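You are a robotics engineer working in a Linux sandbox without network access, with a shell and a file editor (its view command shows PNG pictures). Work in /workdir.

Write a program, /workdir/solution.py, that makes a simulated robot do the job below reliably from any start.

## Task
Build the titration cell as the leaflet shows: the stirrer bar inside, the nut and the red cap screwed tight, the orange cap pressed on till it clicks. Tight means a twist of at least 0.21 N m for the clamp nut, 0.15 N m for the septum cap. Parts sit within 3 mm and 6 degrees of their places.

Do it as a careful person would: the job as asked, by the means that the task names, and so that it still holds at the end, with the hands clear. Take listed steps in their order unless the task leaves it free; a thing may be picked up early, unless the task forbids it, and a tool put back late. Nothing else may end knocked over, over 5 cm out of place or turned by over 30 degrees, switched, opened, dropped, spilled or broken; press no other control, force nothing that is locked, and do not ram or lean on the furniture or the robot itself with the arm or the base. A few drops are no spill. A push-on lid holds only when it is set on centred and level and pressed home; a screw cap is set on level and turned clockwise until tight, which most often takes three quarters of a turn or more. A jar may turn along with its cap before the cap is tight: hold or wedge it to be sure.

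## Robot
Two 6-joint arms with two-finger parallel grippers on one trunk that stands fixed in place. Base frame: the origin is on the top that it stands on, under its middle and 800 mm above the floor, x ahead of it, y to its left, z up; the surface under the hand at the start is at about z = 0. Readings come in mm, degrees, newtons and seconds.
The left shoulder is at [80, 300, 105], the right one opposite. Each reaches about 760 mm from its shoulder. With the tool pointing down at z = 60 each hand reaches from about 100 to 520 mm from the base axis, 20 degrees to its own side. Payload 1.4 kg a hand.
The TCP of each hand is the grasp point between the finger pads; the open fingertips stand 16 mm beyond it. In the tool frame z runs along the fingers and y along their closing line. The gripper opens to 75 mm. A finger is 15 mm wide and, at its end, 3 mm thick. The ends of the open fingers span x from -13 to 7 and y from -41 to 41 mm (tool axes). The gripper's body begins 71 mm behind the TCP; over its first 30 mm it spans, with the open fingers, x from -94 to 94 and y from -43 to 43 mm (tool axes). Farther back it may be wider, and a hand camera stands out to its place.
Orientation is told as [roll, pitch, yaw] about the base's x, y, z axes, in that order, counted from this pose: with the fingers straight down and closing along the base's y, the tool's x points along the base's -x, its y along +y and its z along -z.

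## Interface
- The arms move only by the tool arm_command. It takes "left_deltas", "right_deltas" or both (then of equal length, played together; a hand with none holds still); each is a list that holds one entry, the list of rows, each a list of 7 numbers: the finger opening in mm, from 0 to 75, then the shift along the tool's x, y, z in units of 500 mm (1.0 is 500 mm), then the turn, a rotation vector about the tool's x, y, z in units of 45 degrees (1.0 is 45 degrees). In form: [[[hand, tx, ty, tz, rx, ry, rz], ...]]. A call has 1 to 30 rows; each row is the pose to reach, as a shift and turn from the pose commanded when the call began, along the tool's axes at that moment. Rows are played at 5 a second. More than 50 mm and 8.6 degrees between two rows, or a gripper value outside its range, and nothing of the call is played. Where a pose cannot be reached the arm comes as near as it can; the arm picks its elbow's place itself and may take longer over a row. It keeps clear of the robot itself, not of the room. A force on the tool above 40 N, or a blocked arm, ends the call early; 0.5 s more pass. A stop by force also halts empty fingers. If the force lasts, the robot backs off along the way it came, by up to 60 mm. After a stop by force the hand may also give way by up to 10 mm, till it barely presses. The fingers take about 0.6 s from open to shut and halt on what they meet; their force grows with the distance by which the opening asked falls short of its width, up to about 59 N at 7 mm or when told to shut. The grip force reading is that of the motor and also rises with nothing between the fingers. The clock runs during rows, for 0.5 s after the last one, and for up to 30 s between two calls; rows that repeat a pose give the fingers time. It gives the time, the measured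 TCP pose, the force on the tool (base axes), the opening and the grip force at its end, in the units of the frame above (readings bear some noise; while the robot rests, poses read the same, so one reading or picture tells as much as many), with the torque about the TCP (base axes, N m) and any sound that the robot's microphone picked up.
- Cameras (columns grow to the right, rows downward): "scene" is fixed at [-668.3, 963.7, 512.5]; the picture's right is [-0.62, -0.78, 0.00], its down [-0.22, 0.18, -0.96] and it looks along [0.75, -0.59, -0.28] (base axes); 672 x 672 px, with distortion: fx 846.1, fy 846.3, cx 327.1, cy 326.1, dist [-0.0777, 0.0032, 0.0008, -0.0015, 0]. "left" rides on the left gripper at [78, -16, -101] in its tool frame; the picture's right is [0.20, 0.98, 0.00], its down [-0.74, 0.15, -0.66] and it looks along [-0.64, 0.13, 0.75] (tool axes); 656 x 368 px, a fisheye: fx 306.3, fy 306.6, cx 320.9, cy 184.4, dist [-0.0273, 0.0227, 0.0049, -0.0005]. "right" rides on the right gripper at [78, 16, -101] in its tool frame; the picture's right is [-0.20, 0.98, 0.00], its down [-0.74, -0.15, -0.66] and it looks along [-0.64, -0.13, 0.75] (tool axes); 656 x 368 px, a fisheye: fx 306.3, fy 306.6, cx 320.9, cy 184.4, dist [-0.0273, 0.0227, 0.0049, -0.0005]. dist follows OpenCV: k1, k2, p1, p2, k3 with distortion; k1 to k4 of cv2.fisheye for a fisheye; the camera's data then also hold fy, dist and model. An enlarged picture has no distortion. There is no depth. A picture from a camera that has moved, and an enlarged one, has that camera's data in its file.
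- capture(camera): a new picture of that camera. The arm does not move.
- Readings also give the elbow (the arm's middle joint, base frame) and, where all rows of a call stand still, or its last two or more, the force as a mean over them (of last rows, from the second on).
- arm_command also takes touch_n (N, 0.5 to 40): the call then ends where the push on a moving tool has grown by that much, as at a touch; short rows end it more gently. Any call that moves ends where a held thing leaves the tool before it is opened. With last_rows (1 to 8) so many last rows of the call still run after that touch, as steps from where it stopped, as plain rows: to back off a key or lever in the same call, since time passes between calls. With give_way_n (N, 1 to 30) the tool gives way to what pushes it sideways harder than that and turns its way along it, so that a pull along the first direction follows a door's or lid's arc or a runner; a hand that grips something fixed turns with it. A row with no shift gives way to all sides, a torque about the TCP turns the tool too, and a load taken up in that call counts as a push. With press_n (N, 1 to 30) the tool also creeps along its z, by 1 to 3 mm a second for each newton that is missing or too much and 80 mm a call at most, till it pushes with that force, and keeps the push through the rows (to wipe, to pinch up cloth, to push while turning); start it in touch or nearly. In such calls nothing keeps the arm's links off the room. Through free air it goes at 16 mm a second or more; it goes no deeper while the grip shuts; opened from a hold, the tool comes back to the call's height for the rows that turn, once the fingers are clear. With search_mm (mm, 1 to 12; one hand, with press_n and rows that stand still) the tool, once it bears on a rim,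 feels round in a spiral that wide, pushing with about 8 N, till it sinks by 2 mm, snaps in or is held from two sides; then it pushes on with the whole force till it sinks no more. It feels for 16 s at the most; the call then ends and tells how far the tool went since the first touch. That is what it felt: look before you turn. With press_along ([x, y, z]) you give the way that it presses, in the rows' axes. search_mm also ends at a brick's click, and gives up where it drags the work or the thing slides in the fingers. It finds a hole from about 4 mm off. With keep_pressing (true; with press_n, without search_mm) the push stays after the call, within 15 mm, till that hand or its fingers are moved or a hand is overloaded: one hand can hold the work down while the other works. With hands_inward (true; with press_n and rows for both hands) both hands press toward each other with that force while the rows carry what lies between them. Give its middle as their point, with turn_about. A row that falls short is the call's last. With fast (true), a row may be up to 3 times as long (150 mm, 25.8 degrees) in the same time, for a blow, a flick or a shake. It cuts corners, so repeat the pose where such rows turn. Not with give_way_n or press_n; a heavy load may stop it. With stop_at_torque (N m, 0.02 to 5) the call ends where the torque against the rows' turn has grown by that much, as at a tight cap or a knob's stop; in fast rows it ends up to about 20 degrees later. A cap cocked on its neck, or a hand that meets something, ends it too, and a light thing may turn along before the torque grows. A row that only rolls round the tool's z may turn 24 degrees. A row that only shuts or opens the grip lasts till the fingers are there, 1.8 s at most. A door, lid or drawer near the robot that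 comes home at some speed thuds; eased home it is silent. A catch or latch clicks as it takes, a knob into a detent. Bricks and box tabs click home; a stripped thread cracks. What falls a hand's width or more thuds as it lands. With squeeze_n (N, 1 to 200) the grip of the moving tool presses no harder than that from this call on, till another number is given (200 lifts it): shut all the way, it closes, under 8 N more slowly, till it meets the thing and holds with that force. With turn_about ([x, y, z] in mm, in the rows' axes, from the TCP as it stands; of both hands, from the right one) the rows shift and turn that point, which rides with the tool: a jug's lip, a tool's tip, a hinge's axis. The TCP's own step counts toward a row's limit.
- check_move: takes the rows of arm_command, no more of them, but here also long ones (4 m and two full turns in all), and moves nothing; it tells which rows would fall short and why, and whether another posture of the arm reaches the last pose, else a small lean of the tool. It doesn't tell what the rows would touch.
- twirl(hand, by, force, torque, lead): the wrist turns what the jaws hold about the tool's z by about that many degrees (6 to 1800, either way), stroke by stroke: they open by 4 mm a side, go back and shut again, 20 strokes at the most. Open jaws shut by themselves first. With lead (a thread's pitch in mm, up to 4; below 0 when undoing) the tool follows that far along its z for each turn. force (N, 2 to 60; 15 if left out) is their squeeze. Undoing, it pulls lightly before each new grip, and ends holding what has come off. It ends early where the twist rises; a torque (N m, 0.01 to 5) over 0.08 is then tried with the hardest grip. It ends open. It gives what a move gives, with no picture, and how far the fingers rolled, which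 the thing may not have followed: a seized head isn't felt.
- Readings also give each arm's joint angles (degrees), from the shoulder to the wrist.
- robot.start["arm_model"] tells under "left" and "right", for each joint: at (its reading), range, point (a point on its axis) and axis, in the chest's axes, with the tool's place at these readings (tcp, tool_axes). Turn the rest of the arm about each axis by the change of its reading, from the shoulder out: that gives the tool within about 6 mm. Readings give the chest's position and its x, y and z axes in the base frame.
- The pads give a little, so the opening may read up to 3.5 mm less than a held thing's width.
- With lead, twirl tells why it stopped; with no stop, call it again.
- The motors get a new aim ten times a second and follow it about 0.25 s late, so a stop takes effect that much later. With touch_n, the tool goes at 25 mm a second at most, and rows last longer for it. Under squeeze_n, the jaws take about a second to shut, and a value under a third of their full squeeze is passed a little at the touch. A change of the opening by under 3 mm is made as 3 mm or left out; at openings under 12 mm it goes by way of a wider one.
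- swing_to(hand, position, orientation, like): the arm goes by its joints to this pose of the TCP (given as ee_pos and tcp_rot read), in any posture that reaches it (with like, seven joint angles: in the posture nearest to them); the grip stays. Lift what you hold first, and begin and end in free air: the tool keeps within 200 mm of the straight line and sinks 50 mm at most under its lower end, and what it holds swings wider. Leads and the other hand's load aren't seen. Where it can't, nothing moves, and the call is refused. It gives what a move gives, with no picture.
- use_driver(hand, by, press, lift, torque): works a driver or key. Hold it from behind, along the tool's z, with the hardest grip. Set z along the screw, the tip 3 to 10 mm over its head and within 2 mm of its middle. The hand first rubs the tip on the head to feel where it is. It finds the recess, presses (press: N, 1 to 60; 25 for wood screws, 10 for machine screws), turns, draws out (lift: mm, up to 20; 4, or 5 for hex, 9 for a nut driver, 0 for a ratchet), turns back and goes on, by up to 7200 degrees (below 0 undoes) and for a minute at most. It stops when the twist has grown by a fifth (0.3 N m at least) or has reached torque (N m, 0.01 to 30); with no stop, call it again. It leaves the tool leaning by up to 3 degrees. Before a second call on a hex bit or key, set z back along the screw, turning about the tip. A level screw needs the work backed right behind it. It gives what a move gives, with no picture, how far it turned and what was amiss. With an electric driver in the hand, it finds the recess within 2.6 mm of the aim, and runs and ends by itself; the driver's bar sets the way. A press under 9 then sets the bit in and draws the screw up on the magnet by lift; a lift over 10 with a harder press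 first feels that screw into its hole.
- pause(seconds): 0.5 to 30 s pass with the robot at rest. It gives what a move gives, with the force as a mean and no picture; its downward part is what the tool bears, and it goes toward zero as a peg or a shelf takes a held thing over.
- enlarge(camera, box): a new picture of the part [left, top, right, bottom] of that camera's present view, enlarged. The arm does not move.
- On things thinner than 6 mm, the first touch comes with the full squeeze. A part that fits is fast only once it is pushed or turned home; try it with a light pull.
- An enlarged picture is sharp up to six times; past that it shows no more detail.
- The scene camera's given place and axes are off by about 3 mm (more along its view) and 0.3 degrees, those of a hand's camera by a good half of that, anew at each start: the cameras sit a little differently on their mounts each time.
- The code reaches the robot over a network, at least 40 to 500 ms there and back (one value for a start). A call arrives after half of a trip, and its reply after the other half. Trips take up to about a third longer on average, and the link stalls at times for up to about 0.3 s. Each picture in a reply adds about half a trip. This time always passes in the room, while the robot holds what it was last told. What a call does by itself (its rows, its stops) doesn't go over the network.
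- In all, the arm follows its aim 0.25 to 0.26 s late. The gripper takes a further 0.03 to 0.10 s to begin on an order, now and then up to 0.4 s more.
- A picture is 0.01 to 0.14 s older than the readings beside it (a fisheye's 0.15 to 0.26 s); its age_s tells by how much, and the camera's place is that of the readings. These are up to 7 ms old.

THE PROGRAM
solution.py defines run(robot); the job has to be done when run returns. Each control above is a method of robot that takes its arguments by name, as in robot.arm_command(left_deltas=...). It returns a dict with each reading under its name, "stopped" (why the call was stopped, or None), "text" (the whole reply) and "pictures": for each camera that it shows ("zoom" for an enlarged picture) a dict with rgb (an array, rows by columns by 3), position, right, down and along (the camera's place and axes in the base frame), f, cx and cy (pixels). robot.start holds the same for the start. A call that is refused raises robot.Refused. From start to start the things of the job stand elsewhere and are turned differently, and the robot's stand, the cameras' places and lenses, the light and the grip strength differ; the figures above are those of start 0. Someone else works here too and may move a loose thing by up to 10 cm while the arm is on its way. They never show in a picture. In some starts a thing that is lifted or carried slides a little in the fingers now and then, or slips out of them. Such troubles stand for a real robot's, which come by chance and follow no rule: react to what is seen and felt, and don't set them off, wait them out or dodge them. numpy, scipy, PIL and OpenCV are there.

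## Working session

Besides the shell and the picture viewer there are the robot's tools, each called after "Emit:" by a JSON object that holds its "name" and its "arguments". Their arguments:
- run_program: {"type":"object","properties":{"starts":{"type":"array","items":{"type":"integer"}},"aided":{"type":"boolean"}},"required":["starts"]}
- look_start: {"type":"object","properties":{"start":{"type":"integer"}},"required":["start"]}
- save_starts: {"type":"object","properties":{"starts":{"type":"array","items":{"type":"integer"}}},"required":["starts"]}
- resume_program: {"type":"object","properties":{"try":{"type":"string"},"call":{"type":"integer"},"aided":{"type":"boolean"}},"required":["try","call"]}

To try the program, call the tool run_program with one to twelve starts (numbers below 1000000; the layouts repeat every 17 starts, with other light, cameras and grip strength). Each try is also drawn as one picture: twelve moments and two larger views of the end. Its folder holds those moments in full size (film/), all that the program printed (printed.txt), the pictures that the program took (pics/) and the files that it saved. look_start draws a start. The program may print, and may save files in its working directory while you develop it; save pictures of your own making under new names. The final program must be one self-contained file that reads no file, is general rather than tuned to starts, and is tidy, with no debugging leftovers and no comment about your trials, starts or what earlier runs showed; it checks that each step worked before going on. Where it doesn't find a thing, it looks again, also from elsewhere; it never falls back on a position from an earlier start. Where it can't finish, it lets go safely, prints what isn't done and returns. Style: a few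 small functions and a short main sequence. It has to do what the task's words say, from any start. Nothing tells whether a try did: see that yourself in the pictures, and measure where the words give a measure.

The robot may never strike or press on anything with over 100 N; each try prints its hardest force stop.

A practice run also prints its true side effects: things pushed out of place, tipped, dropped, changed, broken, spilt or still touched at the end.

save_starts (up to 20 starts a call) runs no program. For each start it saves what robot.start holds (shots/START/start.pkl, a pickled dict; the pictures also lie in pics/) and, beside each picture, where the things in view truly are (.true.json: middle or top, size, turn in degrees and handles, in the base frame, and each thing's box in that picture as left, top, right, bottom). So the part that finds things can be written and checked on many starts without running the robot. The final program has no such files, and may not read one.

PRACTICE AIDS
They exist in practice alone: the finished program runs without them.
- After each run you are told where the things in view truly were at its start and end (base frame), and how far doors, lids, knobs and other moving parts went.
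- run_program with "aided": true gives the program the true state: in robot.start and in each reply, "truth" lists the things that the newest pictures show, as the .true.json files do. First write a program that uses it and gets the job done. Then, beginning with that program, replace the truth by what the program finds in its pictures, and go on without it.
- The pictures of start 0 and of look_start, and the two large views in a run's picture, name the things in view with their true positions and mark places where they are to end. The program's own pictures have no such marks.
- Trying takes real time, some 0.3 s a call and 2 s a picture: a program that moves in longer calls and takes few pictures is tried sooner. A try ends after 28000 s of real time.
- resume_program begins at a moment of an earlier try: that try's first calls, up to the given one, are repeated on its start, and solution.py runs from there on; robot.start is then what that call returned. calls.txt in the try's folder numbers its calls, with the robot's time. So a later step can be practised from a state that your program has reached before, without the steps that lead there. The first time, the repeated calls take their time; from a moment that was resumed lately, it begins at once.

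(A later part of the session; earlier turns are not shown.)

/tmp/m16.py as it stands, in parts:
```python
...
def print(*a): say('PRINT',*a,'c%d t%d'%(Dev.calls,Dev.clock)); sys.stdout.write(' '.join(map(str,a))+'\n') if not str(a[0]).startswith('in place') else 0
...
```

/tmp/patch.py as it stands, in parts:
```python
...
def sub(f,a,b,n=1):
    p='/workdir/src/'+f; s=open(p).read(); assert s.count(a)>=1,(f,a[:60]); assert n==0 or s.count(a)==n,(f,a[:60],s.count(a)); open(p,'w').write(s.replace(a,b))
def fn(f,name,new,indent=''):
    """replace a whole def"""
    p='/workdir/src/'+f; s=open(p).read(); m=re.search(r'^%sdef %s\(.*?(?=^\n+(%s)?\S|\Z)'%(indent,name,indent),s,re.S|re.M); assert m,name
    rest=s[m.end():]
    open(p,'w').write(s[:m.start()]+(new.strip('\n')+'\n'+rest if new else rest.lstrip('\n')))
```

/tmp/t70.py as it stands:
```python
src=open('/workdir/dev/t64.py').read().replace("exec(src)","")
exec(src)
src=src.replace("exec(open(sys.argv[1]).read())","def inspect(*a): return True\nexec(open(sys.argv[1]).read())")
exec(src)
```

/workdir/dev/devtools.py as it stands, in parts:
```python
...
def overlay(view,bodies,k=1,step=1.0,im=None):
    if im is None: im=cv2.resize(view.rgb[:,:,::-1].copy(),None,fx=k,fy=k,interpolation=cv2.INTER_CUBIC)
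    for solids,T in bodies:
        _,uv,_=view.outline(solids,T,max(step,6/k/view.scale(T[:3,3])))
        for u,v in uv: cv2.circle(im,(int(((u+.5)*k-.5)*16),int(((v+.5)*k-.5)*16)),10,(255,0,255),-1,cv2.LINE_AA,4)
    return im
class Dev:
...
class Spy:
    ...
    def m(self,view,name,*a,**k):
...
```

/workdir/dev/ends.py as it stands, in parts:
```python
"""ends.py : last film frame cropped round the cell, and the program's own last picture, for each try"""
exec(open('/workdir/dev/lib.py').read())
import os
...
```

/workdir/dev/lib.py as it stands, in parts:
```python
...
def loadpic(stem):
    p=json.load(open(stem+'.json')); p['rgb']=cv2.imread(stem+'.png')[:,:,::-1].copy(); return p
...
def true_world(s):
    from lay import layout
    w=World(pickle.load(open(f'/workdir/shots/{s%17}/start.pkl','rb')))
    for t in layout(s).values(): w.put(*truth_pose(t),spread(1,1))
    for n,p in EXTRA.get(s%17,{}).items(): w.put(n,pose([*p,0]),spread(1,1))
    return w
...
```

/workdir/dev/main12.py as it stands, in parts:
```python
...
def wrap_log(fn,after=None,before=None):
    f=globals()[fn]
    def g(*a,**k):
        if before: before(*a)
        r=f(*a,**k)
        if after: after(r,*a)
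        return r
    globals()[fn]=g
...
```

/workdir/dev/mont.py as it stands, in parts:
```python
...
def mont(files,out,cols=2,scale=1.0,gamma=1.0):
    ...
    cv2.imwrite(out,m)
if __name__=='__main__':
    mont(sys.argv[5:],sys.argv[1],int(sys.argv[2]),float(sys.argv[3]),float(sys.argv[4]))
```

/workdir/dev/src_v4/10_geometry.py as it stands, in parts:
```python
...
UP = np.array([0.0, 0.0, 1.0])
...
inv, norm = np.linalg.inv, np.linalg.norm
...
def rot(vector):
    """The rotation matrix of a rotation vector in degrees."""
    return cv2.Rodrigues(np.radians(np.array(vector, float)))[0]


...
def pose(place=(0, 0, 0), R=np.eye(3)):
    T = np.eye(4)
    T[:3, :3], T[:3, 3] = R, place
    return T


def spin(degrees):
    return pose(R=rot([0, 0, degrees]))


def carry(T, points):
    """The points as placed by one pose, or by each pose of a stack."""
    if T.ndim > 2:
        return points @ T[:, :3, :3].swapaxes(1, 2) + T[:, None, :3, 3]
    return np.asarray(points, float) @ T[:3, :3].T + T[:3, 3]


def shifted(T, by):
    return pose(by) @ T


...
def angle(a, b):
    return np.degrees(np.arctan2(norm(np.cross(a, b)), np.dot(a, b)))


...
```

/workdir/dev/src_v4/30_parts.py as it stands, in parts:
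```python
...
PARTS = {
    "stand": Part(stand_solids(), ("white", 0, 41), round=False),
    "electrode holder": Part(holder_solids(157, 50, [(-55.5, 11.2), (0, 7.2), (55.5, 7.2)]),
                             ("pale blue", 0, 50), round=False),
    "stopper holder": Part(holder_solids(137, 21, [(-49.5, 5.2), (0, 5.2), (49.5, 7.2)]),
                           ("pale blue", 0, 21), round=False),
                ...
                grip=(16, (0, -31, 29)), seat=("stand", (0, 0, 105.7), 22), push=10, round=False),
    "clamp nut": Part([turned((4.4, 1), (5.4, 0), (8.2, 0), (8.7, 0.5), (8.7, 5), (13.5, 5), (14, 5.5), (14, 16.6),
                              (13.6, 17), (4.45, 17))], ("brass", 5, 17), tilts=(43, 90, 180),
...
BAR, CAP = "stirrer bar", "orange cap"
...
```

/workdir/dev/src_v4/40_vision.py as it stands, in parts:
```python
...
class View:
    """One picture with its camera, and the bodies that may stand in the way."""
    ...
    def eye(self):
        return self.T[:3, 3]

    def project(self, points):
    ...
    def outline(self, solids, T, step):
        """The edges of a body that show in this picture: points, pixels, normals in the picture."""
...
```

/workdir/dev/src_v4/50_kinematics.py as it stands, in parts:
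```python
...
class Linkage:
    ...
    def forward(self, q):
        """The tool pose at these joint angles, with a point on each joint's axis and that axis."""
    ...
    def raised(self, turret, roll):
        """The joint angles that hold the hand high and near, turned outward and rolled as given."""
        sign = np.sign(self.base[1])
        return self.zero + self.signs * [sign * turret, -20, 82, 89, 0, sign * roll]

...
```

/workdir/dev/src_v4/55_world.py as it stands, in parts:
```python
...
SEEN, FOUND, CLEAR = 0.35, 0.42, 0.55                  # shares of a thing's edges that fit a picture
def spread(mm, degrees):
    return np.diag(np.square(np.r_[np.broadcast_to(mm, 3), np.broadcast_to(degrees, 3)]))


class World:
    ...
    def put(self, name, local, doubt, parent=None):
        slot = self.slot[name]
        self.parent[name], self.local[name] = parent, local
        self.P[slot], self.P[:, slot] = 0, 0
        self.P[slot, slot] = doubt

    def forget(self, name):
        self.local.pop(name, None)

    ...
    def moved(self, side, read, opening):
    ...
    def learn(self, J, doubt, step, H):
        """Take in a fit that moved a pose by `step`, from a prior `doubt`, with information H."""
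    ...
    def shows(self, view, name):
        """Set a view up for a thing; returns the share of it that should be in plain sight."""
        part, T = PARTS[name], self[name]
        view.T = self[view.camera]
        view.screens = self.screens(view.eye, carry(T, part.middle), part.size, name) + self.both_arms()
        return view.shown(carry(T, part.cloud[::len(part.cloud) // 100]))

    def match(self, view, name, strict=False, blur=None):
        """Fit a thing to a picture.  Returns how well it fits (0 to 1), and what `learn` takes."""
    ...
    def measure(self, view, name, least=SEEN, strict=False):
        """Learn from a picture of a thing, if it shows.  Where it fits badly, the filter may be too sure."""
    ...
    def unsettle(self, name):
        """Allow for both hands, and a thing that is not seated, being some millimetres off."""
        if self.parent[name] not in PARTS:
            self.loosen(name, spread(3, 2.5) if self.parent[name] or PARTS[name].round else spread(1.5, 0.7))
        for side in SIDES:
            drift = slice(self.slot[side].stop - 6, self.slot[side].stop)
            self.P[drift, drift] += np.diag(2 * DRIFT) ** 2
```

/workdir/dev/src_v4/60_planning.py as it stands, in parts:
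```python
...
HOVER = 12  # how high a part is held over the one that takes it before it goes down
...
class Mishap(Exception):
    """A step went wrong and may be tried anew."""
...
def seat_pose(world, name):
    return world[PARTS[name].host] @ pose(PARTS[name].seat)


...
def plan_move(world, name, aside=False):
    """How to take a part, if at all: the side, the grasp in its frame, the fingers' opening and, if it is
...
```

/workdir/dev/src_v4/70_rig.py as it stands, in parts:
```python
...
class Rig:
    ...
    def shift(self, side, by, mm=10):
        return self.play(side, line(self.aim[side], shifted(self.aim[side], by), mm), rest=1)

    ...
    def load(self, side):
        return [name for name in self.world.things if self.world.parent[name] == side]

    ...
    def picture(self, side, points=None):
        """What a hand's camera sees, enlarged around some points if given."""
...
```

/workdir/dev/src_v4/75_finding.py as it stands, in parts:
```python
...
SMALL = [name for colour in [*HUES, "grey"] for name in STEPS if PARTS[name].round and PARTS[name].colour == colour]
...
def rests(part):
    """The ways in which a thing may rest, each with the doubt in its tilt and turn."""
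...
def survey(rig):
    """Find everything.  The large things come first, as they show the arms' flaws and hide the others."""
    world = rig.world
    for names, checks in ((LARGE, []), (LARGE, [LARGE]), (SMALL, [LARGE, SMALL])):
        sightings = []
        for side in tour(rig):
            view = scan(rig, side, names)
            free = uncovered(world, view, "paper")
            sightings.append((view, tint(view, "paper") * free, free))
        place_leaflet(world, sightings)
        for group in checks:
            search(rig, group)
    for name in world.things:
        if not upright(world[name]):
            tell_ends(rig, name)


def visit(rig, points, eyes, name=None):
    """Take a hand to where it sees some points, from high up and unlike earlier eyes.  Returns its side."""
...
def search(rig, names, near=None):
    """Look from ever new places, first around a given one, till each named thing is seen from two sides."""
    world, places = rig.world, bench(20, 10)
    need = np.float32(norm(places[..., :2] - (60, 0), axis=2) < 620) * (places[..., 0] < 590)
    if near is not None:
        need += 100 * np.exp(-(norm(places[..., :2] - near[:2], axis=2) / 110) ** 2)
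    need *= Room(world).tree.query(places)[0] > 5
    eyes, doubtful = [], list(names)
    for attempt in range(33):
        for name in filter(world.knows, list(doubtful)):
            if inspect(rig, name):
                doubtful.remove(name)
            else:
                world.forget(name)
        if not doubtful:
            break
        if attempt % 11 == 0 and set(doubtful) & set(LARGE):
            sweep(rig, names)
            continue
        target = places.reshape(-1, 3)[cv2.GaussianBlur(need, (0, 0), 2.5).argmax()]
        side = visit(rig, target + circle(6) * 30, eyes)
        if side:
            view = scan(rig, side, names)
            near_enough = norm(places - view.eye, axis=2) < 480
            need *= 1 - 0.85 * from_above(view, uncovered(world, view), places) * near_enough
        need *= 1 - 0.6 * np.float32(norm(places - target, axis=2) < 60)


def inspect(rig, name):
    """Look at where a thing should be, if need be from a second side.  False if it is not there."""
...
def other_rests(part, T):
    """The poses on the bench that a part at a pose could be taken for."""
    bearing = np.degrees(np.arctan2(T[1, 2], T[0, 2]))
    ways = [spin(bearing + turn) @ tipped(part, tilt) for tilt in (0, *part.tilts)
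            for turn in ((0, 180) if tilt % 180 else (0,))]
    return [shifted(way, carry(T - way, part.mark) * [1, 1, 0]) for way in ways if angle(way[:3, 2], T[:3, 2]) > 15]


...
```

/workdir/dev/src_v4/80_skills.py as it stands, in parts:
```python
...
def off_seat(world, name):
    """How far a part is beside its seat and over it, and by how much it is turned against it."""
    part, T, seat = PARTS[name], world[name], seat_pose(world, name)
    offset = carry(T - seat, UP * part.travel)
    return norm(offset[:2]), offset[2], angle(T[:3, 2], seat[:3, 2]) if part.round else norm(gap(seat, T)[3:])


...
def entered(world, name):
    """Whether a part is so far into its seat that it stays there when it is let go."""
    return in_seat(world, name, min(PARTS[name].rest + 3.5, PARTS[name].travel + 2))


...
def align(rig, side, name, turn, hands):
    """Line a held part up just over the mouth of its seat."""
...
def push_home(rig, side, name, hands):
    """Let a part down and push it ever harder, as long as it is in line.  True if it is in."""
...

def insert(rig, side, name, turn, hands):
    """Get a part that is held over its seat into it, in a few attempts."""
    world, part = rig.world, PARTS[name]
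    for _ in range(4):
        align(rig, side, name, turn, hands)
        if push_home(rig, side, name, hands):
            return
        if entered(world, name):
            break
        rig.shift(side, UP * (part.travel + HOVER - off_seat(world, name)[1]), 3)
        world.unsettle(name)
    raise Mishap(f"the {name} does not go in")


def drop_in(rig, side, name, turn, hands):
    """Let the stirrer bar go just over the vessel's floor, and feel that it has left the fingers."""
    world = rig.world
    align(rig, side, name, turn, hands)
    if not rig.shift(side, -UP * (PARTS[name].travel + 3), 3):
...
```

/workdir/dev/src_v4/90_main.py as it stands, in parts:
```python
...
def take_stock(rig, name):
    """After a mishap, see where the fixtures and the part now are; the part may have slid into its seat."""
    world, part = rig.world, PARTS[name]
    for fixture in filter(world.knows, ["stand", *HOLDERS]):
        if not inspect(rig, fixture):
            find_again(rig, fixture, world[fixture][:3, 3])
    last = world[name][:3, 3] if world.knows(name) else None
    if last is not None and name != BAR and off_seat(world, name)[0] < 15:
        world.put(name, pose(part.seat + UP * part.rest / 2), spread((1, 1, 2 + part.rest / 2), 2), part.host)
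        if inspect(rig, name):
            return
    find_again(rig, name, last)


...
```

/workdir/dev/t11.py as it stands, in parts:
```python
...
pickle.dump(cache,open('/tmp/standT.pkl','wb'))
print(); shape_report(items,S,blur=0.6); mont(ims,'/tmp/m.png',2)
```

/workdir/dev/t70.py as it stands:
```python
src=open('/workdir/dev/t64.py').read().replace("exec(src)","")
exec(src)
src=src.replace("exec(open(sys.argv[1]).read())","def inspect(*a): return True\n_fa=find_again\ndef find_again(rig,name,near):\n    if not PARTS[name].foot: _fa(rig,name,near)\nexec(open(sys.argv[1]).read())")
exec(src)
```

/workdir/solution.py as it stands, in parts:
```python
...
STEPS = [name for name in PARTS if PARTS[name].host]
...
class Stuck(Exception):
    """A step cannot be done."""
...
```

```bash
cd /workdir; sed -n 60,137p src/40_vision.py; cat > dev/t72.py <<'EOF'
exec(open('/workdir/dev/lib.py').read())
P='/workdir/runs/040_start461/pics/'
w=true_world(2); start=pickle.load(open('/workdir/shots/2/start.pkl','rb'))
w.forget(BAR); w.put('lid',pose(PARTS['lid'].seat),spread(.5,.5),'stand')
def view_of(n,side,opening=10):
    v=View(loadpic(P+n),side+' camera'); w.moved(side,v.T@inv(w.local[side+' camera']),opening); return v
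park=lambda s: w.moved(s,w.links[s].forward(w.links[s].raised(40,-70))[0],10)
w.forget('clamp nut')
if __name__=='__main__':
  ims=[]
  for n,side,op in (('443_zoom','right',75),('444_zoom','left',27),('458_zoom','left',40)):
    v=view_of(n,side,op); print(n,[w.measure(v,'lid') for _ in range(2)])
  for a,b,z in (('443_zoom','444_zoom',11),('449_zoom','450_zoom',7.7)):
    vs=[view_of(a,'right',75),view_of(b,'left',27)]
    for v in vs: w.measure(v,'lid'); w.measure(v,'lid')
    w.put('clamp nut',pose(PARTS['clamp nut'].seat+UP*z),spread(2,3),'lid')
    for k in range(2):
      for v in vs[::-1]:
        s,les=w.match(v,'clamp nut'); w.learn(*les); print(a,v.camera,'%.2f'%s,w.local['clamp nut'][:3,3]-PARTS['clamp nut'].seat,w.local['clamp nut'][:3,2])
    for v in vs:
        w.shows(v,'clamp nut'); im=overlay(v,[(PARTS[n].solids,w[n]) for n in ('clamp nut','lid','stand')],k=2); c=(v.project(w['clamp nut'][:3,3][None])[0]*2).astype(int)
        im=cv2.copyMakeBorder(im,200,200,200,200,0); ims.append(im[c[1]:c[1]+400,c[0]:c[0]+400])
  mont(ims,'/tmp/m.png',4)
EOF
python3 dev/t72.py
```

```text
    def crossings(self, uv, normals, reach):
        """Where edges of the picture cross each normal, and how clear they are (0 to 1)."""
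        s = np.arange(-reach - 2, reach + 3)
        sideways = normals[:, ::-1] * [1, -1]
        line = uv[:, None] + normals[:, None] * s[:, None]
        profile = sum(cv2.remap(self.smooth, (line + sideways[:, None] * k).astype(np.float32), None,
                                cv2.INTER_LINEAR, borderMode=cv2.BORDER_REPLICATE)
                      for k in (-3, -1.5, 0, 1.5, 3)) / 5
        g = norm(profile[:, 2:] - profile[:, :-2], axis=2)
        before, here, after = g[:, :-2], g[:, 1:-1], g[:, 2:]
        peak = (here > before) & (here >= after)
        offsets = s[2:-2] + np.where(peak, 0.5 * (after - before) / (2 * here - before - after + 1e-9), 0)
        grain = self.grain * np.sqrt((profile[:, 2:-2].mean(2) + 30) / 110)
        return offsets, peak * here ** 3 / (here ** 3 + grain ** 3)


def edge_equations(view, solids, T, blur):
    """Normal equations for the nudge that lays a body's edges on the picture's, and which edges are found."""
    scale = view.scale(T[:3, 3])
    points, uv, normals = view.outline(solids, T, max(1.0, 4 / scale))
    if len(points) < 6:
        return np.zeros((6, 6)), np.zeros(6), normals, np.zeros(len(points))
    sigma = max(blur * scale, 0.9)
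    offsets, clear = view.crossings(uv, normals, int(3 * sigma) + 1)
    pull = clear * np.exp(-0.5 * (offsets / sigma) ** 2)
    total = pull.sum(1)
    miss, weight = (pull * offsets).sum(1) / (total + 1e-9), total / (total + 0.25)
    along = np.einsum("nij,nj->ni", view.slopes(points), normals)
    J = np.c_[along, np.radians(np.cross(points - T[:3, 3], along))]
    weight = weight / (2 * sigma) ** 2
    return J.T @ (J * weight[:, None]), J.T @ (weight * miss), normals, pull.max(1)


def fit(view, solids, T, expected, doubt, coarse, strict):
    """Refine a pose against a prior.  Returns it, its information and the share of edges found:
    of all edges or, if strict, of those that run in the direction in which the fewest are found."""
    prior = inv(doubt)
    for blur in np.geomspace(coarse, 0.15, 14):
        H, b, normals, found = edge_equations(view, solids, T, blur)
        T = nudged(T, np.linalg.solve(H + prior, b + prior @ gap(T, expected)))
    shares = np.linalg.eigvals(np.linalg.solve(normals.T @ normals + 3 * np.eye(2), normals.T * found @ normals))
    return T, H, shares.real.min() if strict else found.sum() / (len(found) + 10)


def edge_maps(view, shrink, bins=8):
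    """How clearly an edge of each direction passes near each pixel of the shrunken picture."""
    small = cv2.resize(np.sqrt(view.smooth + 8) * 16, None, fx=shrink, fy=shrink, interpolation=cv2.INTER_AREA)
    gx, gy = cv2.Sobel(small, -1, 1, 0, scale=0.25), cv2.Sobel(small, -1, 0, 1, scale=0.25)
    xx, xy, yy = (gx * gx).sum(2), (gx * gy).sum(2), (gy * gy).sum(2)
    power, direction = np.hypot(xx - yy, 2 * xy), np.arctan2(2 * xy, xx - yy)
    clear = power / (power + (2.5 * np.sqrt(np.median(power)) + 6) ** 2)
    maps = [clear * np.exp(4 * (np.cos(direction - 2 * np.pi * k / bins) - 1)) for k in range(bins)]
    maps = [cv2.GaussianBlur(m.astype(np.float32), (0, 0), 0.9) for m in maps]
    return [m - 0.6 * cv2.blur(m, (11, 11)) for m in maps]


def seek(view, solids, guesses, reach, cell, count=3):
    """Slide each guess across the line of sight by up to `reach`; the poses that match best."""
    scale = view.scale(guesses[0][:3, 3])
    shrink = min(1.0, 1 / (cell * scale))
    n = int(reach * scale * shrink) + 1
    maps = [np.pad(m, n) for m in edge_maps(view, shrink)]
    found = []
    for T in guesses:
        points, uv, normals = view.outline(solids, T, 2 / (scale * shrink))
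        if len(points) < 10:
            continue
        bins = np.round(np.arctan2(normals[:, 1], normals[:, 0]) * len(maps) / np.pi).astype(int) % len(maps)
        cells = np.unique(np.c_[((uv + 0.5) * shrink).astype(int), bins], axis=0)
        score = sum(maps[k][v:v + 2 * n + 1, u:u + 2 * n + 1] for u, v, k in cells
                    if v + 2 * n < maps[0].shape[0] and u + 2 * n < maps[0].shape[1]) / (len(cells) + 10)
        for v, u in np.argwhere(score == cv2.dilate(score, np.ones((5, 5)))):
            found.append((score[v, u], T, points.mean(0), np.array([u - n, v - n]) / shrink))
    found.sort(key=lambda f: -f[0])
    return [shifted(T, np.linalg.pinv(view.slopes(centre[None])[0].T) @ pixels)
            for _, T, centre, pixels in found[:count]]

443_zoom [np.True_, np.True_]
444_zoom [np.True_, np.True_]
458_zoom [np.True_, np.True_]
443_zoom left camera 0.86 [ 0.25  0.06 10.51] [-0.01 -0.    1.  ]
443_zoom right camera 0.74 [ 0.12 -0.34 10.94] [-0.  0.  1.]
443_zoom left camera 0.86 [ 0.13 -0.32 10.93] [-0. -0.  1.]
443_zoom right camera 0.74 [ 0.12 -0.3  10.94] [-0.  0.  1.]
449_zoom left camera 0.84 [1.2  1.77 8.01] [-0.01 -0.02  1.  ]
449_zoom right camera 0.74 [1.17 1.82 8.09] [-0.01 -0.01  1.  ]
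449_zoom left camera 0.84 [1.18 1.84 8.07] [-0.01 -0.02  1.  ]
449_zoom right camera 0.75 [1.16 1.86 8.09] [-0.01 -0.01  1.  ]
```

View /tmp/m.png

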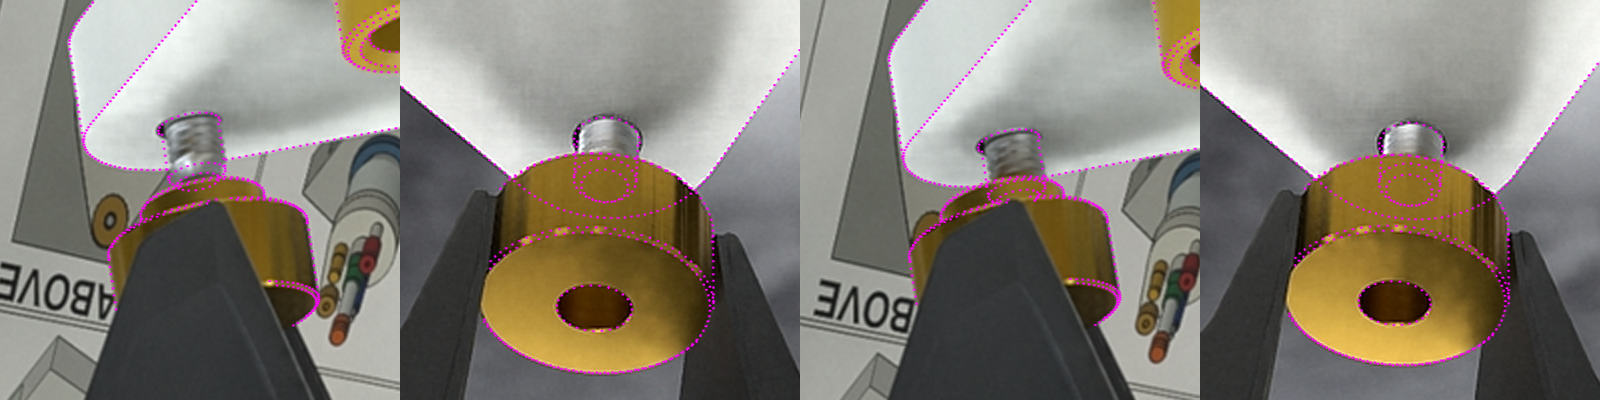

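```bash
cd /workdir; grep -l "push_home True.*" runs/0[23]*/log.txt | while read f; do awk -v f=$f '/^== /{n=$2} n=="clamp" && /push_home True/{print f, $0}' $f; done | python3 -c "
import sys,re,numpy as np
for l in sys.stdin:
    v=np.array(re.search(r'\[(.*?)\]',l)[1].split(),float)
    if np.hypot(*v[:2])>.85: print(l[:110])"
cat > /tmp/p.py <<'EOF'
exec(open('/workdir/dev/patch.py').read())
fn('80_skills.py','insert','''
def insert(rig, side, name, turn, hands):
    """Get a part that is held over its seat into it, in a few attempts."""
    world, part = rig.world, PARTS[name]
    for _ in range(4):
        align(rig, side, name, turn, hands)
        home = push_home(rig, side, name, hands)
        beside, over, _ = off_seat(world, name)
        if entered(world, name) and over > part.travel - 2 and beside > 1.3:  # it would not catch the thread
            turn = shifted(turn, (inv(seat_pose(world, name)) @ world[name])[:3, 3] * [-0.5, -0.5, 0])
        elif home:
            return
        elif entered(world, name):
            break
        rig.shift(side, UP * (part.travel + HOVER - over), 3)
        world.unsettle(name)
    raise Mishap(f"the {name} does not go in")
''')
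fn('75_finding.py','tell_ends','''
def tell_apart(rig, name, ways):
    """See from three sides in which of some poses a part rests.  False if it is not there."""
    world, part = rig.world, PARTS[name]
    eyes, votes, around = [], 5 * np.eye(len(ways))[0], np.vstack([carry(way, part.hull) for way in ways])
    for _ in range(3):
        side = visit(rig, around[::len(around) // 30 + 1], eyes, name)
        if side:
            view = rig.picture(side, around)
            for k, way in enumerate(ways):
                world.put(name, way, spread((4, 4, 1), 3))
                votes[k] += (world.match(view, name)[0] - 0.45) * len(view.outline(part.solids, way, 1)[0])
    world.put(name, ways[votes.argmax()], spread((4, 4, 1), 3))
    return inspect(rig, name)


def tell_ends(rig, name):
    """See whether a part that may have fallen rests otherwise than it seemed."""
    T = rig.world[name]
    tell_apart(rig, name, [T, *other_rests(PARTS[name], T)])
''')
sub('90_main.py','''        if inspect(rig, name):
            return
    find_again''','''        mouth = seat_pose(world, name) @ pose(UP * (part.travel - 3.5))
        askew = [mouth @ spin(bearing) @ pose(R=rot([0, 30, 0])) for bearing in range(0, 360, 30)]
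        if inspect(rig, name) or part.rest and tell_apart(rig, name, askew):
            return
    find_again''')
sub('90_main.py','the part may have slid into its seat.','the part may be in its seat or hang on it.')
EOF
python3 /tmp/p.py; awk 'length>120{print FILENAME": "FNR}' src/*.py
cat > dev/t73.py <<'EOF'
exec(open('/workdir/dev/t72.py').read().split("if __name__")[0])
name='clamp nut'; part=PARTS[name]; park('right')
for n,op in (('444_zoom',27),('458_zoom',40),('468_zoom',10),('481_zoom',10),('485_zoom',10)):
    v=view_of(n,'left',op); print(n,[bool(w.measure(v,'lid')) for _ in range(2)])
mouth = seat_pose(w, name) @ pose(UP * (part.travel - 3.5))
ways = [mouth @ spin(b) @ pose(R=rot([0, 30, 0])) for b in range(0, 360, 30)]
votes=np.zeros(12)
for n in ('481_zoom','485_zoom'):
    v=view_of(n,'left'); w.forget(name); w.measure(v,'lid'); s=[]
    for way in ways: w.put(name,way,spread((4,4,1),3)); s.append(w.match(v,name)[0])
    print(n,np.array(s)); votes+=s
w.put(name,ways[votes.argmax()],spread((4,4,1),3))
for n in ('481_zoom','485_zoom'):
    v=view_of(n,'left'); print(w.match(v,name,True)[0],w.measure(v,name,FOUND,True),carry(w[name],part.middle),angle(w[name][:3,2],UP),w[name][:3,3]-seat_pose(w,name)[:3,3])
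p=plan_move(w,name); print(p and (p[0],angle(p[1][:3,2],-UP),p[2],p[3]))
for b in range(0,12,2):
    w.put(name,ways[b],spread(1,1)); p=plan_move(w,name); print(b,p and (p[0],round(angle(p[1][:3,2],-UP)),p[2],p[3] is None))
EOF
python3 dev/t73.py
```

```text
runs/024_start164/log.txt   push_home True c484 off seat [-0.6  1.7  3.6] tilt 0.3 lag [ 0.5 -1.6 -3.1  0.2  0
runs/024_start166/log.txt   push_home True c449 off seat [ 0.5 -0.7  7.5] tilt 0.4 lag [-0.2  0.5 -3.2  1.1  0
runs/026_start196/log.txt   push_home True c398 off seat [0.7 0.7 7.6] tilt 0.2 lag [-0.6 -0.7 -3.2 -0.8  1.  
444_zoom [True, True]
458_zoom [True, True]
468_zoom [True, True]
481_zoom [True, True]
485_zoom [True, True]
481_zoom [0.79 0.32 0.24 0.25 0.24 0.23 0.26 0.24 0.27 0.24 0.29 0.55]
485_zoom [0.79 0.26 0.23 0.24 0.24 0.27 0.25 0.27 0.31 0.25 0.27 0.69]
0.7797462912212314 True [397.21 146.19 136.85] 33.87771909745447 [-0.05  1.57  4.29]
0.7623827987892607 True [397.46 145.79 137.  ] 34.104693544432116 [0.17 1.2  4.71]
('left', np.float64(51.99999999995043), 40.0, None)
0 ('left', 40, 40.0, True)
2 ('left', 52, 40.0, True)
4 ('left', 34, 40.0, True)
6 ('left', 16, 40.0, True)
8 ('left', 16, 40.0, True)
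10 ('left', 16, 40.0, True)
```

```bash
cd /workdir; cat > /tmp/p.py <<'EOF'
exec(open('/workdir/dev/patch.py').read())
sub('90_main.py','''        mouth = seat_pose(world, name) @ pose(UP * (part.travel - 3.5))
        askew = [mouth @ spin(bearing) @ pose(R=rot([0, 30, 0])) for bearing in range(0, 360, 30)]
        if inspect(rig, name) or part.rest and tell_apart(rig, name, askew):''','''        if inspect(rig, name) or part.rest and tell_apart(rig, name, askew(world, name)):''')
sub('75_finding.py','''def tell_apart(rig, name, ways):''','''def askew(world, name):
    """The poses in which a nut or cap may hang on the tip of what it is to go on."""
    mouth = seat_pose(world, name) @ pose(UP * (PARTS[name].travel - 3.5))
    return [mouth @ spin(bearing) @ pose(R=rot([0, 30, 0])) for bearing in range(0, 360, 30)]


def tell_apart(rig, name, ways):''')
EOF
python3 /tmp/p.py
cat > dev/main17.py <<'EOF'
# lid and nut only; first seating off-centre and unchecked, second off-centre and checked
STEPS[:]=['lid','clamp nut']; SMALL[:]=['clamp nut']
N={'ins':0,'regrips':0}; _ins=insert; _rg=regrip
def insert(rig,side,name,turn,hands):
    if name!='clamp nut': return _ins(rig,side,name,turn,hands)
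    N['ins']+=1; N['regrips']=0; a=rig.world['stand'][1,3]/20+2*N['ins']; d=np.array([np.cos(a),np.sin(a),0])
    if N['ins']==1:
        align(rig,side,name,shifted(turn,d*2.5),hands); push_home(rig,side,name,hands); print('unchecked',np.array(off_seat(rig.world,name))); return
    _ins(rig,side,name,shifted(turn,d*2.2*(N['ins']==2)),hands); print('checked',np.array(off_seat(rig.world,name)))
def regrip(rig,side,name,hold,sq):
    _rg(rig,side,name,hold,sq); N['regrips']+=1
    if N['regrips']==5: raise Stuck('ENOUGH %s'%np.array(off_seat(rig.world,name)))
wrap_log('tell_apart',lambda r,rig,name,ways: print('tell_apart',len(ways),r,carry(rig.world[name],PARTS[name].middle),'%.0f'%angle(rig.world[name][:3,2],UP),Dev.known[name]['centre'],Dev.known[name]['tilt']))
EOF
dev/mk.sh dev/main12.py dev/main17.py; cat dev/main12.py dev/main17.py > /tmp/m17.py; OMP_NUM_THREADS=1 timeout 200 python3 dev/t70.py /tmp/m17.py 2 2>&1 | tail -5
```

```text
  return _methods._mean(a, axis=axis, dtype=dtype,
numpy/_core/_methods.py:144: RuntimeWarning: invalid value encountered in scalar divide
  ret = ret.dtype.type(ret / rcount)
unchecked [2.5 7.4 0. ]
tight: clamp nut, 0.50 N m
```

Emit:
{"name": "run_program", "arguments": {"starts": [461,450,451,452], "aided": true}}

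```text
start 461: the program ran to its end; ended at 852 s after 353 calls; force stops 0; side effects: none; picture: runs/041_start461/film.png
truly, at the start (base frame, mm): titration stand middle [340.0, 150.0, 67.0], turned -90.0 degrees; cell lid middle [287.0, 553.0, 24.0], turned -121.0 degrees; stirrer bar middle [447.0, 149.0, 15.0], turned -32.0 degrees; septum middle [434.0, -2.0, 8.0], turned 132.0 degrees; yellow stopper middle [453.0, -150.0, 16.0], turned -166.0 degrees; blue indicator electrode middle [381.0, -110.0, 65.0], turned -91.0 degrees; green generator electrode middle [129.0, -179.0, 49.0], turned -71.0 degrees; drying tube middle [380.0, -166.0, 69.0], turned -91.0 degrees; clamp nut middle [222.0, 217.0, 9.0], turned -77.0 degrees; septum cap middle [263.0, 299.0, 11.0], turned -78.0 degrees; drying tube cap middle [375.0, 41.0, 8.0], turned -56.0 degrees; electrode holder middle [381.0, -110.0, 25.0], turned -91.0 degrees; leaflet middle [563.0, 464.0, 133.0], turned -85.0 degrees; stopper holder middle [260.0, -90.0, 11.0], turned -90.0 degrees
truly, at the end (base frame, mm): titration stand middle [340.0, 150.0, 67.0], turned -90.0 degrees; cell lid middle [346.0, 151.0, 129.0], turned -90.0 degrees; stirrer bar middle [447.0, 149.0, 15.0], turned -32.0 degrees; septum middle [434.0, -2.0, 8.0], turned 132.0 degrees; yellow stopper middle [453.0, -150.0, 16.0], turned -166.0 degrees; blue indicator electrode middle [381.0, -110.0, 65.0], turned -91.0 degrees; green generator electrode middle [129.0, -179.0, 49.0], turned -71.0 degrees; drying tube middle [380.0, -166.0, 69.0], turned -91.0 degrees; clamp nut middle [396.0, 150.0, 140.0], turned -156.0 degrees; septum cap middle [263.0, 299.0, 11.0], turned -78.0 degrees; drying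 tube cap middle [375.0, 41.0, 8.0], turned -56.0 degrees; leaflet middle [563.0, 464.0, 133.0], turned -85.0 degrees
unchecked [0.4 7.4 0.1]
ENOUGH [0.5 5.4 0.2]; not done: clamp nut

start 450: the program ran to its end; ended at 851 s after 349 calls; force stops 0; side effects: none; picture: runs/041_start450/film.png
truly, at the start (base frame, mm): titration stand middle [366.0, -28.0, 67.0], turned 168.0 degrees; cell lid middle [197.0, 175.0, 24.0], turned 87.0 degrees; stirrer bar middle [434.0, -293.0, 15.0], turned -32.0 degrees; yellow stopper middle [185.0, -189.0, 16.0], turned 117.0 degrees; blue indicator electrode middle [345.0, -240.0, 65.0], turned -96.0 degrees; green generator electrode middle [141.0, -197.0, 49.0], turned 101.0 degrees; drying tube middle [339.0, -295.0, 69.0], turned -96.0 degrees; clamp nut middle [392.0, 331.0, 9.0], turned -4.0 degrees; septum cap middle [321.0, 367.0, 11.0], turned 38.0 degrees; drying tube cap middle [217.0, -40.0, 8.0], turned -100.0 degrees; electrode holder middle [345.0, -240.0, 25.0], turned -96.0 degrees; leaflet middle [570.0, 264.0, 133.0], turned -92.0 degrees; stopper holder middle [260.0, -290.0, 11.0], turned -90.0 degrees
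truly, at the end (base frame, mm): titration stand middle [366.0, -28.0, 67.0], turned 168.0 degrees; cell lid middle [365.0, -34.0, 129.0], turned 168.0 degrees; stirrer bar middle [434.0, -293.0, 15.0], turned -32.0 degrees; septum middle [182.0, -355.0, 8.0], turned -148.0 degrees; yellow stopper middle [185.0, -189.0, 16.0], turned 117.0 degrees; blue indicator electrode middle [345.0, -240.0, 65.0], turned -96.0 degrees; green generator electrode middle [141.0, -197.0, 49.0], turned 101.0 degrees; drying tube middle [339.0, -295.0, 69.0], turned -96.0 degrees; clamp nut middle [355.0, -83.0, 141.0], turned -161.0 degrees; septum cap middle [321.0, 367.0, 11.0], turned 38.0 degrees; drying tube cap middle [217.0, -40.0, 8.0], turned -100.0 degrees; stopper holder middle [260.0, -290.0, 11.0], turned -90.0 degrees; electrode holder middle [345.0, -240.0, 25.0], turned -96.0 degrees; leaflet middle [570.0, 264.0, 133.0], turned -92.0 degrees
unchecked [3.7 8.1 1.3]
ENOUGH [1.6 7.1 0.3]; not done: clamp nut

start 451: the program ran to its end; ended at 878 s after 373 calls; force stops 0; side effects: none; picture: runs/041_start451/film.png
truly, at the start (base frame, mm): titration stand middle [340.0, -150.0, 67.0], turned -90.0 degrees; cell lid middle [113.0, -129.0, 24.0], turned -155.0 degrees; stirrer bar middle [343.0, -246.0, 15.0], turned 35.0 degrees; septum middle [297.0, -313.0, 8.0], turned -13.0 degrees; yellow stopper middle [377.0, -460.0, 16.0], turned 8.0 degrees; blue indicator electrode middle [474.0, -285.0, 65.0], turned -99.0 degrees; green generator electrode middle [467.0, -153.0, 49.0], turned -96.0 degrees; drying tube middle [465.0, -341.0, 69.0], turned -99.0 degrees; clamp nut middle [568.0, -96.0, 9.0], turned -27.0 degrees;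 septum cap middle [329.0, 254.0, 11.0], turned -113.0 degrees; drying tube cap middle [197.0, -341.0, 8.0], turned -161.0 degrees; electrode holder middle [473.0, -285.0, 25.0], turned -99.0 degrees; stopper holder middle [260.0, -390.0, 11.0], turned -90.0 degrees; leaflet middle [582.0, 167.0, 133.0], turned -89.0 degrees
truly, at the end (base frame, mm): titration stand middle [341.0, -150.0, 67.0], turned -90.0 degrees; cell lid middle [347.0, -149.0, 129.0], turned -91.0 degrees; stirrer bar middle [343.0, -246.0, 15.0], turned 35.0 degrees; septum middle [297.0, -313.0, 8.0], turned -13.0 degrees; yellow stopper middle [377.0, -460.0, 16.0], turned 8.0 degrees; blue indicator electrode middle [474.0, -285.0, 65.0], turned -99.0 degrees; green generator electrode middle [467.0, -153.0, 49.0], turned -96.0 degrees; drying tube middle [465.0, -341.0, 69.0], turned -99.0 degrees; clamp nut middle [397.0, -149.0, 142.0], turned -103.0 degrees; septum cap middle [329.0, 254.0, 11.0], turned -113.0 degrees; drying tube cap middle [197.0, -341.0, 8.0], turned -161.0 degrees; stopper holder middle [260.0, -390.0, 11.0], turned -90.0 degrees; electrode holder middle [473.0, -285.0, 25.0], turned -99.0 degrees
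unchecked [0.4 7.4 0.4]
ENOUGH [0.3 7.  0.6]; not done: clamp nut

start 452: the program ran to its end; ended at 1440 s after 641 calls; force stops 0; side effects: none; picture: runs/041_start452/film.png
truly, at the start (base frame, mm): titration stand middle [373.0, -35.0, 67.0], turned -29.0 degrees; cell lid middle [241.0, 205.0, 24.0], turned -33.0 degrees; stirrer bar middle [102.0, 103.0, 15.0], turned -40.0 degrees; septum middle [149.0, -310.0, 8.0], turned -60.0 degrees; yellow stopper middle [193.0, -70.0, 16.0], turned 118.0 degrees; blue indicator electrode middle [318.0, -258.0, 65.0], turned -104.0 degrees; green generator electrode middle [142.0, 71.0, 49.0], turned 34.0 degrees; drying tube middle [304.0, -312.0, 69.0], turned -104.0 degrees; clamp nut middle [232.0, 34.0, 9.0], turned 162.0 degrees; septum cap middle [276.0, 374.0, 11.0], turned 14.0 degrees; drying tube cap middle [234.0, 90.0, 8.0], turned -132.0 degrees; electrode holder middle [318.0, -258.0, 25.0], turned -104.0 degrees; leaflet middle [533.0, 329.0, 133.0], turned -90.0 degrees; stopper holder middle [210.0, -240.0, 11.0], turned -90.0 degrees
truly, at the end (base frame, mm): titration stand middle [372.0, -35.0, 67.0], turned -29.0 degrees; cell lid middle [375.0, -29.0, 129.0], turned -30.0 degrees; stirrer bar middle [102.0, 103.0, 15.0], turned -40.0 degrees; septum middle [149.0, -310.0, 8.0], turned -60.0 degrees; yellow stopper middle [193.0, -70.0, 16.0], turned 118.0 degrees; blue indicator electrode middle [318.0, -258.0, 65.0], turned -104.0 degrees; green generator electrode middle [142.0, 71.0, 49.0], turned 34.0 degrees; drying tube middle [304.0, -312.0, 69.0], turned -104.0 degrees; clamp nut middle [400.0, 14.0, 142.0], turned -110.0 degrees; septum cap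 middle [276.0, 374.0, 11.0], turned 14.0 degrees; drying tube cap middle [234.0, 90.0, 8.0], turned -132.0 degrees; electrode holder middle [318.0, -258.0, 25.0], turned -104.0 degrees; stopper holder middle [210.0, -240.0, 11.0], turned -90.0 degrees; leaflet middle [533.0, 329.0, 133.0], turned -90.0 degrees
unchecked [3.3 8.1 1.2]
the clamp nut is not seen on its thread
tell_apart 12 False [407.1  19.5 137.1] 30 [491.0, 20.0, 9.0] 180
tell_apart 6 True [491.8  28.2   7.9] 180 [491.0, 20.0, 9.0] 180
tell_apart 6 True [315.6 447.7  13.8] 89 [327.0, 442.0, 14.0] 90
the clamp nut is not where it was
tell_apart 6 True [317.2 388.5  13.5] 89 [327.0, 383.0, 14.0] 90
checked [0.9 8.  3.1]
the fingers missed the clamp nut
tell_apart 12 True [406.7  10.4 137.3] 33 [405.0, 2.0, 138.0] 33
checked [0.2 7.5 0.3]
ENOUGH [0.4 7.  0.4]; not done: clamp nut
```

```bash
cd /workdir; python3 - <<EOF
import re
L=open('runs/041_start452/log.txt').read().split('\n')
a=[i for i,l in enumerate(L) if 'not where it was' in l][0]
b=[i for i,l in enumerate(L) if 'fingers missed' in l][0]
out=[l[:140] for l in L[a:b+1] if not re.match(r'\s+(F|i\d|\?)',l) and not re.match(r'\s+p\d+ . (stand|lid|elec|stop)',l)]
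print('\n'.join(out[-48:]))
EOF
grep -E "regrip|turn |push_home|lower" runs/041_start450/log.txt | tail -14 | cut -c1-100
```

```text
  p113 l clamp nut 0.24 [ 3.1  3.8 -2.8  2.8 -1.7  0. ] chi 3 est-true [-10.5   8.   -5.5] 90
  p113 l clamp nut 0.24 [-11.6   1.7  -3.1   0.8   0.9  -0.4] chi 9 est-true [-10.2   6.3  -2.2] 90
  p113 l clamp nut 0.23 [-0.9  0.7  0.7  4.1  2.7  1.9] chi 3 est-true [-10.7   9.7  -2.2] 90
  p113 l clamp nut 0.46 [ 0.9 -0.   0.3  1.8  0.2 -0.3] chi 0 est-true [-10.8  10.4   0. ] 90
  p113 l clamp nut 0.28 [ 6.2  3.2 -3.   3.5  2.6 -0. ] chi 4 est-true [-10.5   8.   -5.5] 90
  p114 l clamp nut 0.79 [ 1.1  1.  -0.4 -0.2 -0.   0. ] chi 0 est-true [-10.1   5.5  -0.3] 90
  p114 l clamp nut 0.38 [1.4 4.4 0.1 2.6 5.9 0. ] chi 5 est-true [-10.5   8.   -5.5] 90
  p114 l clamp nut 0.28 [ 1.6  1.1 -2.5 -3.9  0.4 -0.8] chi 2 est-true [-10.2   6.3  -2.2] 90
  p114 l clamp nut 0.27 [ 2.2  4.6 -3.5  0.8 -0.  -0.1] chi 2 est-true [-10.7   9.7  -2.2] 90
  p114 l clamp nut 0.63 [ 1.1  1.  -0.5  0.8  0.1  0. ] chi 0 est-true [-10.8  10.4   0. ] 90
  p114 l clamp nut 0.29 [ 4.7  6.2  2.   1.8  2.8 -0. ] chi 5 est-true [-10.5   8.   -5.5] 90
  p115 l clamp nut 0.71 [ 0.9 -0.6 -1.4  0.   0.   0.1] chi 0 est-true [-10.1   5.5  -0.3] 90
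  p115 l clamp nut 0.28 [ 5.  -2.1 -3.7  3.2  0.7 -0. ] chi 3 est-true [-10.5   8.   -5.5] 90
  p115 l clamp nut 0.29 [-5.2 -1.9 -2.   1.1  1.  -0.6] chi 3 est-true [-10.2   6.3  -2.2] 90
  p115 l clamp nut 0.24 [ 0.3 -0.9 -1.6  0.5  0.3  0.2] chi 0 est-true [-10.7   9.7  -2.2] 90
  p115 l clamp nut 0.48 [ 0.8 -0.5 -1.4  1.1  0.2  0.3] chi 0 est-true [-10.8  10.4   0. ] 90
  p115 l clamp nut 0.30 [ 5.9 -4.3  0.6  3.2 -1.3 -0.1] chi 4 est-true [-10.5   8.   -5.5] 90
  p116 l clamp nut 0.68 [ 0.6  0.1 -0.4  0.1  0.  -0.2] chi 0 est-true [-10.1   5.5  -0.3] 90
inspect clamp nut True c442
PRINT tell_apart 6 True [317.2 388.5  13.5] 89 [327.0, 383.0, 14.0] 90 c442 t1029
refound clamp nut [318.4 380.1  13.6] [-0.1  1.   0. ] {'name': 'clamp nut', 'centre': [327.0, 383.0, 14.0], 'size': [28.0, 28.0, 17.0], 'ya
plan left lean 60 stop None air 12.0
== clamp nut c442
plan left lean 60 stop None air 12.0
  p118 l clamp nut 0.82 [-2.2 -1.6  0.  -0.1  0.1  0. ] chi 2 est-true [-9.8  5.5 -0.3] 90
  p119 l clamp nut 0.81 [ 0.3 -0.3  0.1 -0.2  0.   0.1] chi 1 est-true [-10.8   4.7   0. ] 90
  p120 l clamp nut 0.82 [ 0.3 -0.6  0.4 -0.2  0.  -0. ] chi 2 est-true [-10.6   4.6  -0. ] 90
  p121 l clamp nut 0.79 [-0.   0.   0.4  0.3  0.1 -0.1] chi 0 est-true [-10.    4.4  -0.2] 90
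held [11.6  0.  18. ] [-0.9 -0.  -0.5] 26.6
hands ['right', 'left']
  p122 r clamp nut 0.75 [ 0.4 -0.8 -3.   0.7  0.1 -0.1] chi 4 est-true [2.3 7.5 2.1] 1
  p123 l clamp nut 0.73 [-0.1  0.3 -0.4 -0.  -0.   0. ] chi 1 est-true [ 2.2  5.9 -0.1] 1
  p124 r clamp nut 0.76 [ 0.3  0.6 -0.7  0.1  0.1  0. ] chi 1 est-true [ 1.6  5.7 -1.2] 1
  p125 l clamp nut 0.72 [-0.1  0.3 -0.1  0.1  0.  -0. ] chi 0 est-true [ 1.5  5.6 -0.4] 1
  p126 r clamp nut 0.74 [ 0.3  0.7 -0.7  0.   0.   0. ] chi 1 est-true [ 1.5  5.6 -0.4] 1
  p127 l clamp nut 0.72 [-0.1  0.2 -0.   0.1 -0.  -0. ] chi 0 est-true [ 1.5  5.6 -0.4] 1
  align c487 off seat [-0.3  2.8 10.3] tilt 0.2 lag [ 0.2 -0.4  0.5 -0.1 -0.1  0. ] F [0.1, -2.2, -1.7] [0.02, -0.02, -0.01] q4 20 g 26.2
  lower c489 off seat [0.  2.6 9. ] tilt 0.2 lag [-0.1 -0.2 -3.  -0.2 -0.   0. ] F [1.3, -0.5, 0.0] [0.01, 0.02, 0.0] q4 20 g 26.2
  p128 r clamp nut 0.58 [ 1.2 -0.4 -2.3  0.7  1.   1.3] chi 18 est-true [ 2.4  8.  -0.2] 3
  p129 l clamp nut 0.46 [-0.1 -1.3  0.5 -0.4  1.   0.7] chi 13 est-true [ 3.1  6.9 -1.9] 3
  p129 l clamp nut 0.71 [-0.7 -0.7  0.6 -0.3  2.6  0.1] chi 1 est-true [ 3.1  6.9 -1.9] 3
  push_home True c491 off seat [0.1 0.9 8. ] tilt 3.1 lag [-0.1 -0.2 -3.  -0.2 -0.   0. ] F [1.3, -0.5, 0.0] [0.01, 0.02, 0.0] q4 20 g 26.2
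PRINT checked [0.9 8.  3.1] c491 t1116
range [30, 110]
  turn -30.0 did -29.6 tw 0.09 True [-2.6, 0.2, -1.0] 13.5
  p130 l clamp nut 0.42 [-1.  -3.8  7.2  0.9 -0.  -0.1] chi 16 est-true [-1.1 18.2  3.7] 41
  p130 l clamp nut 0.44 [-0.9 -3.8  7.3  1.  -0.1 -0.1] chi 9 est-true [-1.1 18.2  3.7] 41
PRINT the fingers missed the clamp nut c500 t1143
  push_home True c231 off seat [-0.4  1.3  0.5] tilt 0.3 lag [ 0.7 -1.6 -2.4 -0.4  0.1 -0.1] F [1.5,
  lower c286 off seat [-1.3 -3.5  8.1] tilt 1.4 lag [-1.2  2.4 -3.2  1.2  0.7 -0.1] F [-1.2, 2.0, -2
  lower c292 off seat [-1.8 -3.   8.1] tilt 1.2 lag [-1.4  2.  -3.1  1.   0.7  0. ] F [0.1, 1.6, -1.
  push_home False c294 off seat [-1.9 -3.3  8.1] tilt 1.3 lag [-1.4  2.  -3.1  1.   0.7  0. ] F [0.1
  turn -70.0 did -69.6 tw 0.08 True [-1.9, 1.6, -3.3] 14.9
  regrip c307 off seat [-1.9 -2.8  8.1] tilt 1.0 lag [-0.1 -0.8 -0.8 -0.3  0.2  0. ] F [1.6, -2.8, 0
  turn -105.0 did -104.7 tw 0.05 True [-2.9, 0.9, 0.5] 10.6
  regrip c316 off seat [-2.1 -0.9  8.3] tilt 0.7 lag [-0.6 -0.9  0.7 -0.3  0.1  0.1] F [0.0, 1.0, 0.
  turn -105.0 did -104.6 tw 0.06 True [1.3, -2.3, 0.6] 13.7
  regrip c323 off seat [-2.  -0.4  8. ] tilt 0.5 lag [-0.1 -0.4  0.5 -0.2 -0.  -0. ] F [-0.6, 1.1, -
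  turn -105.0 did -104.3 tw 0.05 True [-2.2, 1.7, -0.4] 8.3
  regrip c333 off seat [-1.8 -0.3  7.5] tilt 0.4 lag [-0.1 -0.5  0.4 -0.2  0.  -0. ] F [-0.1, 1.5, -
  turn -105.0 did -104.3 tw 0.08 True [-3.3, 2.8, 0.5] 13.0
  regrip c343 off seat [-1.6 -0.2  7.1] tilt 0.3 lag [-0.4 -0.8 -0.2 -0.1  0.   0.1] F [-0.9, 0.1, -
```

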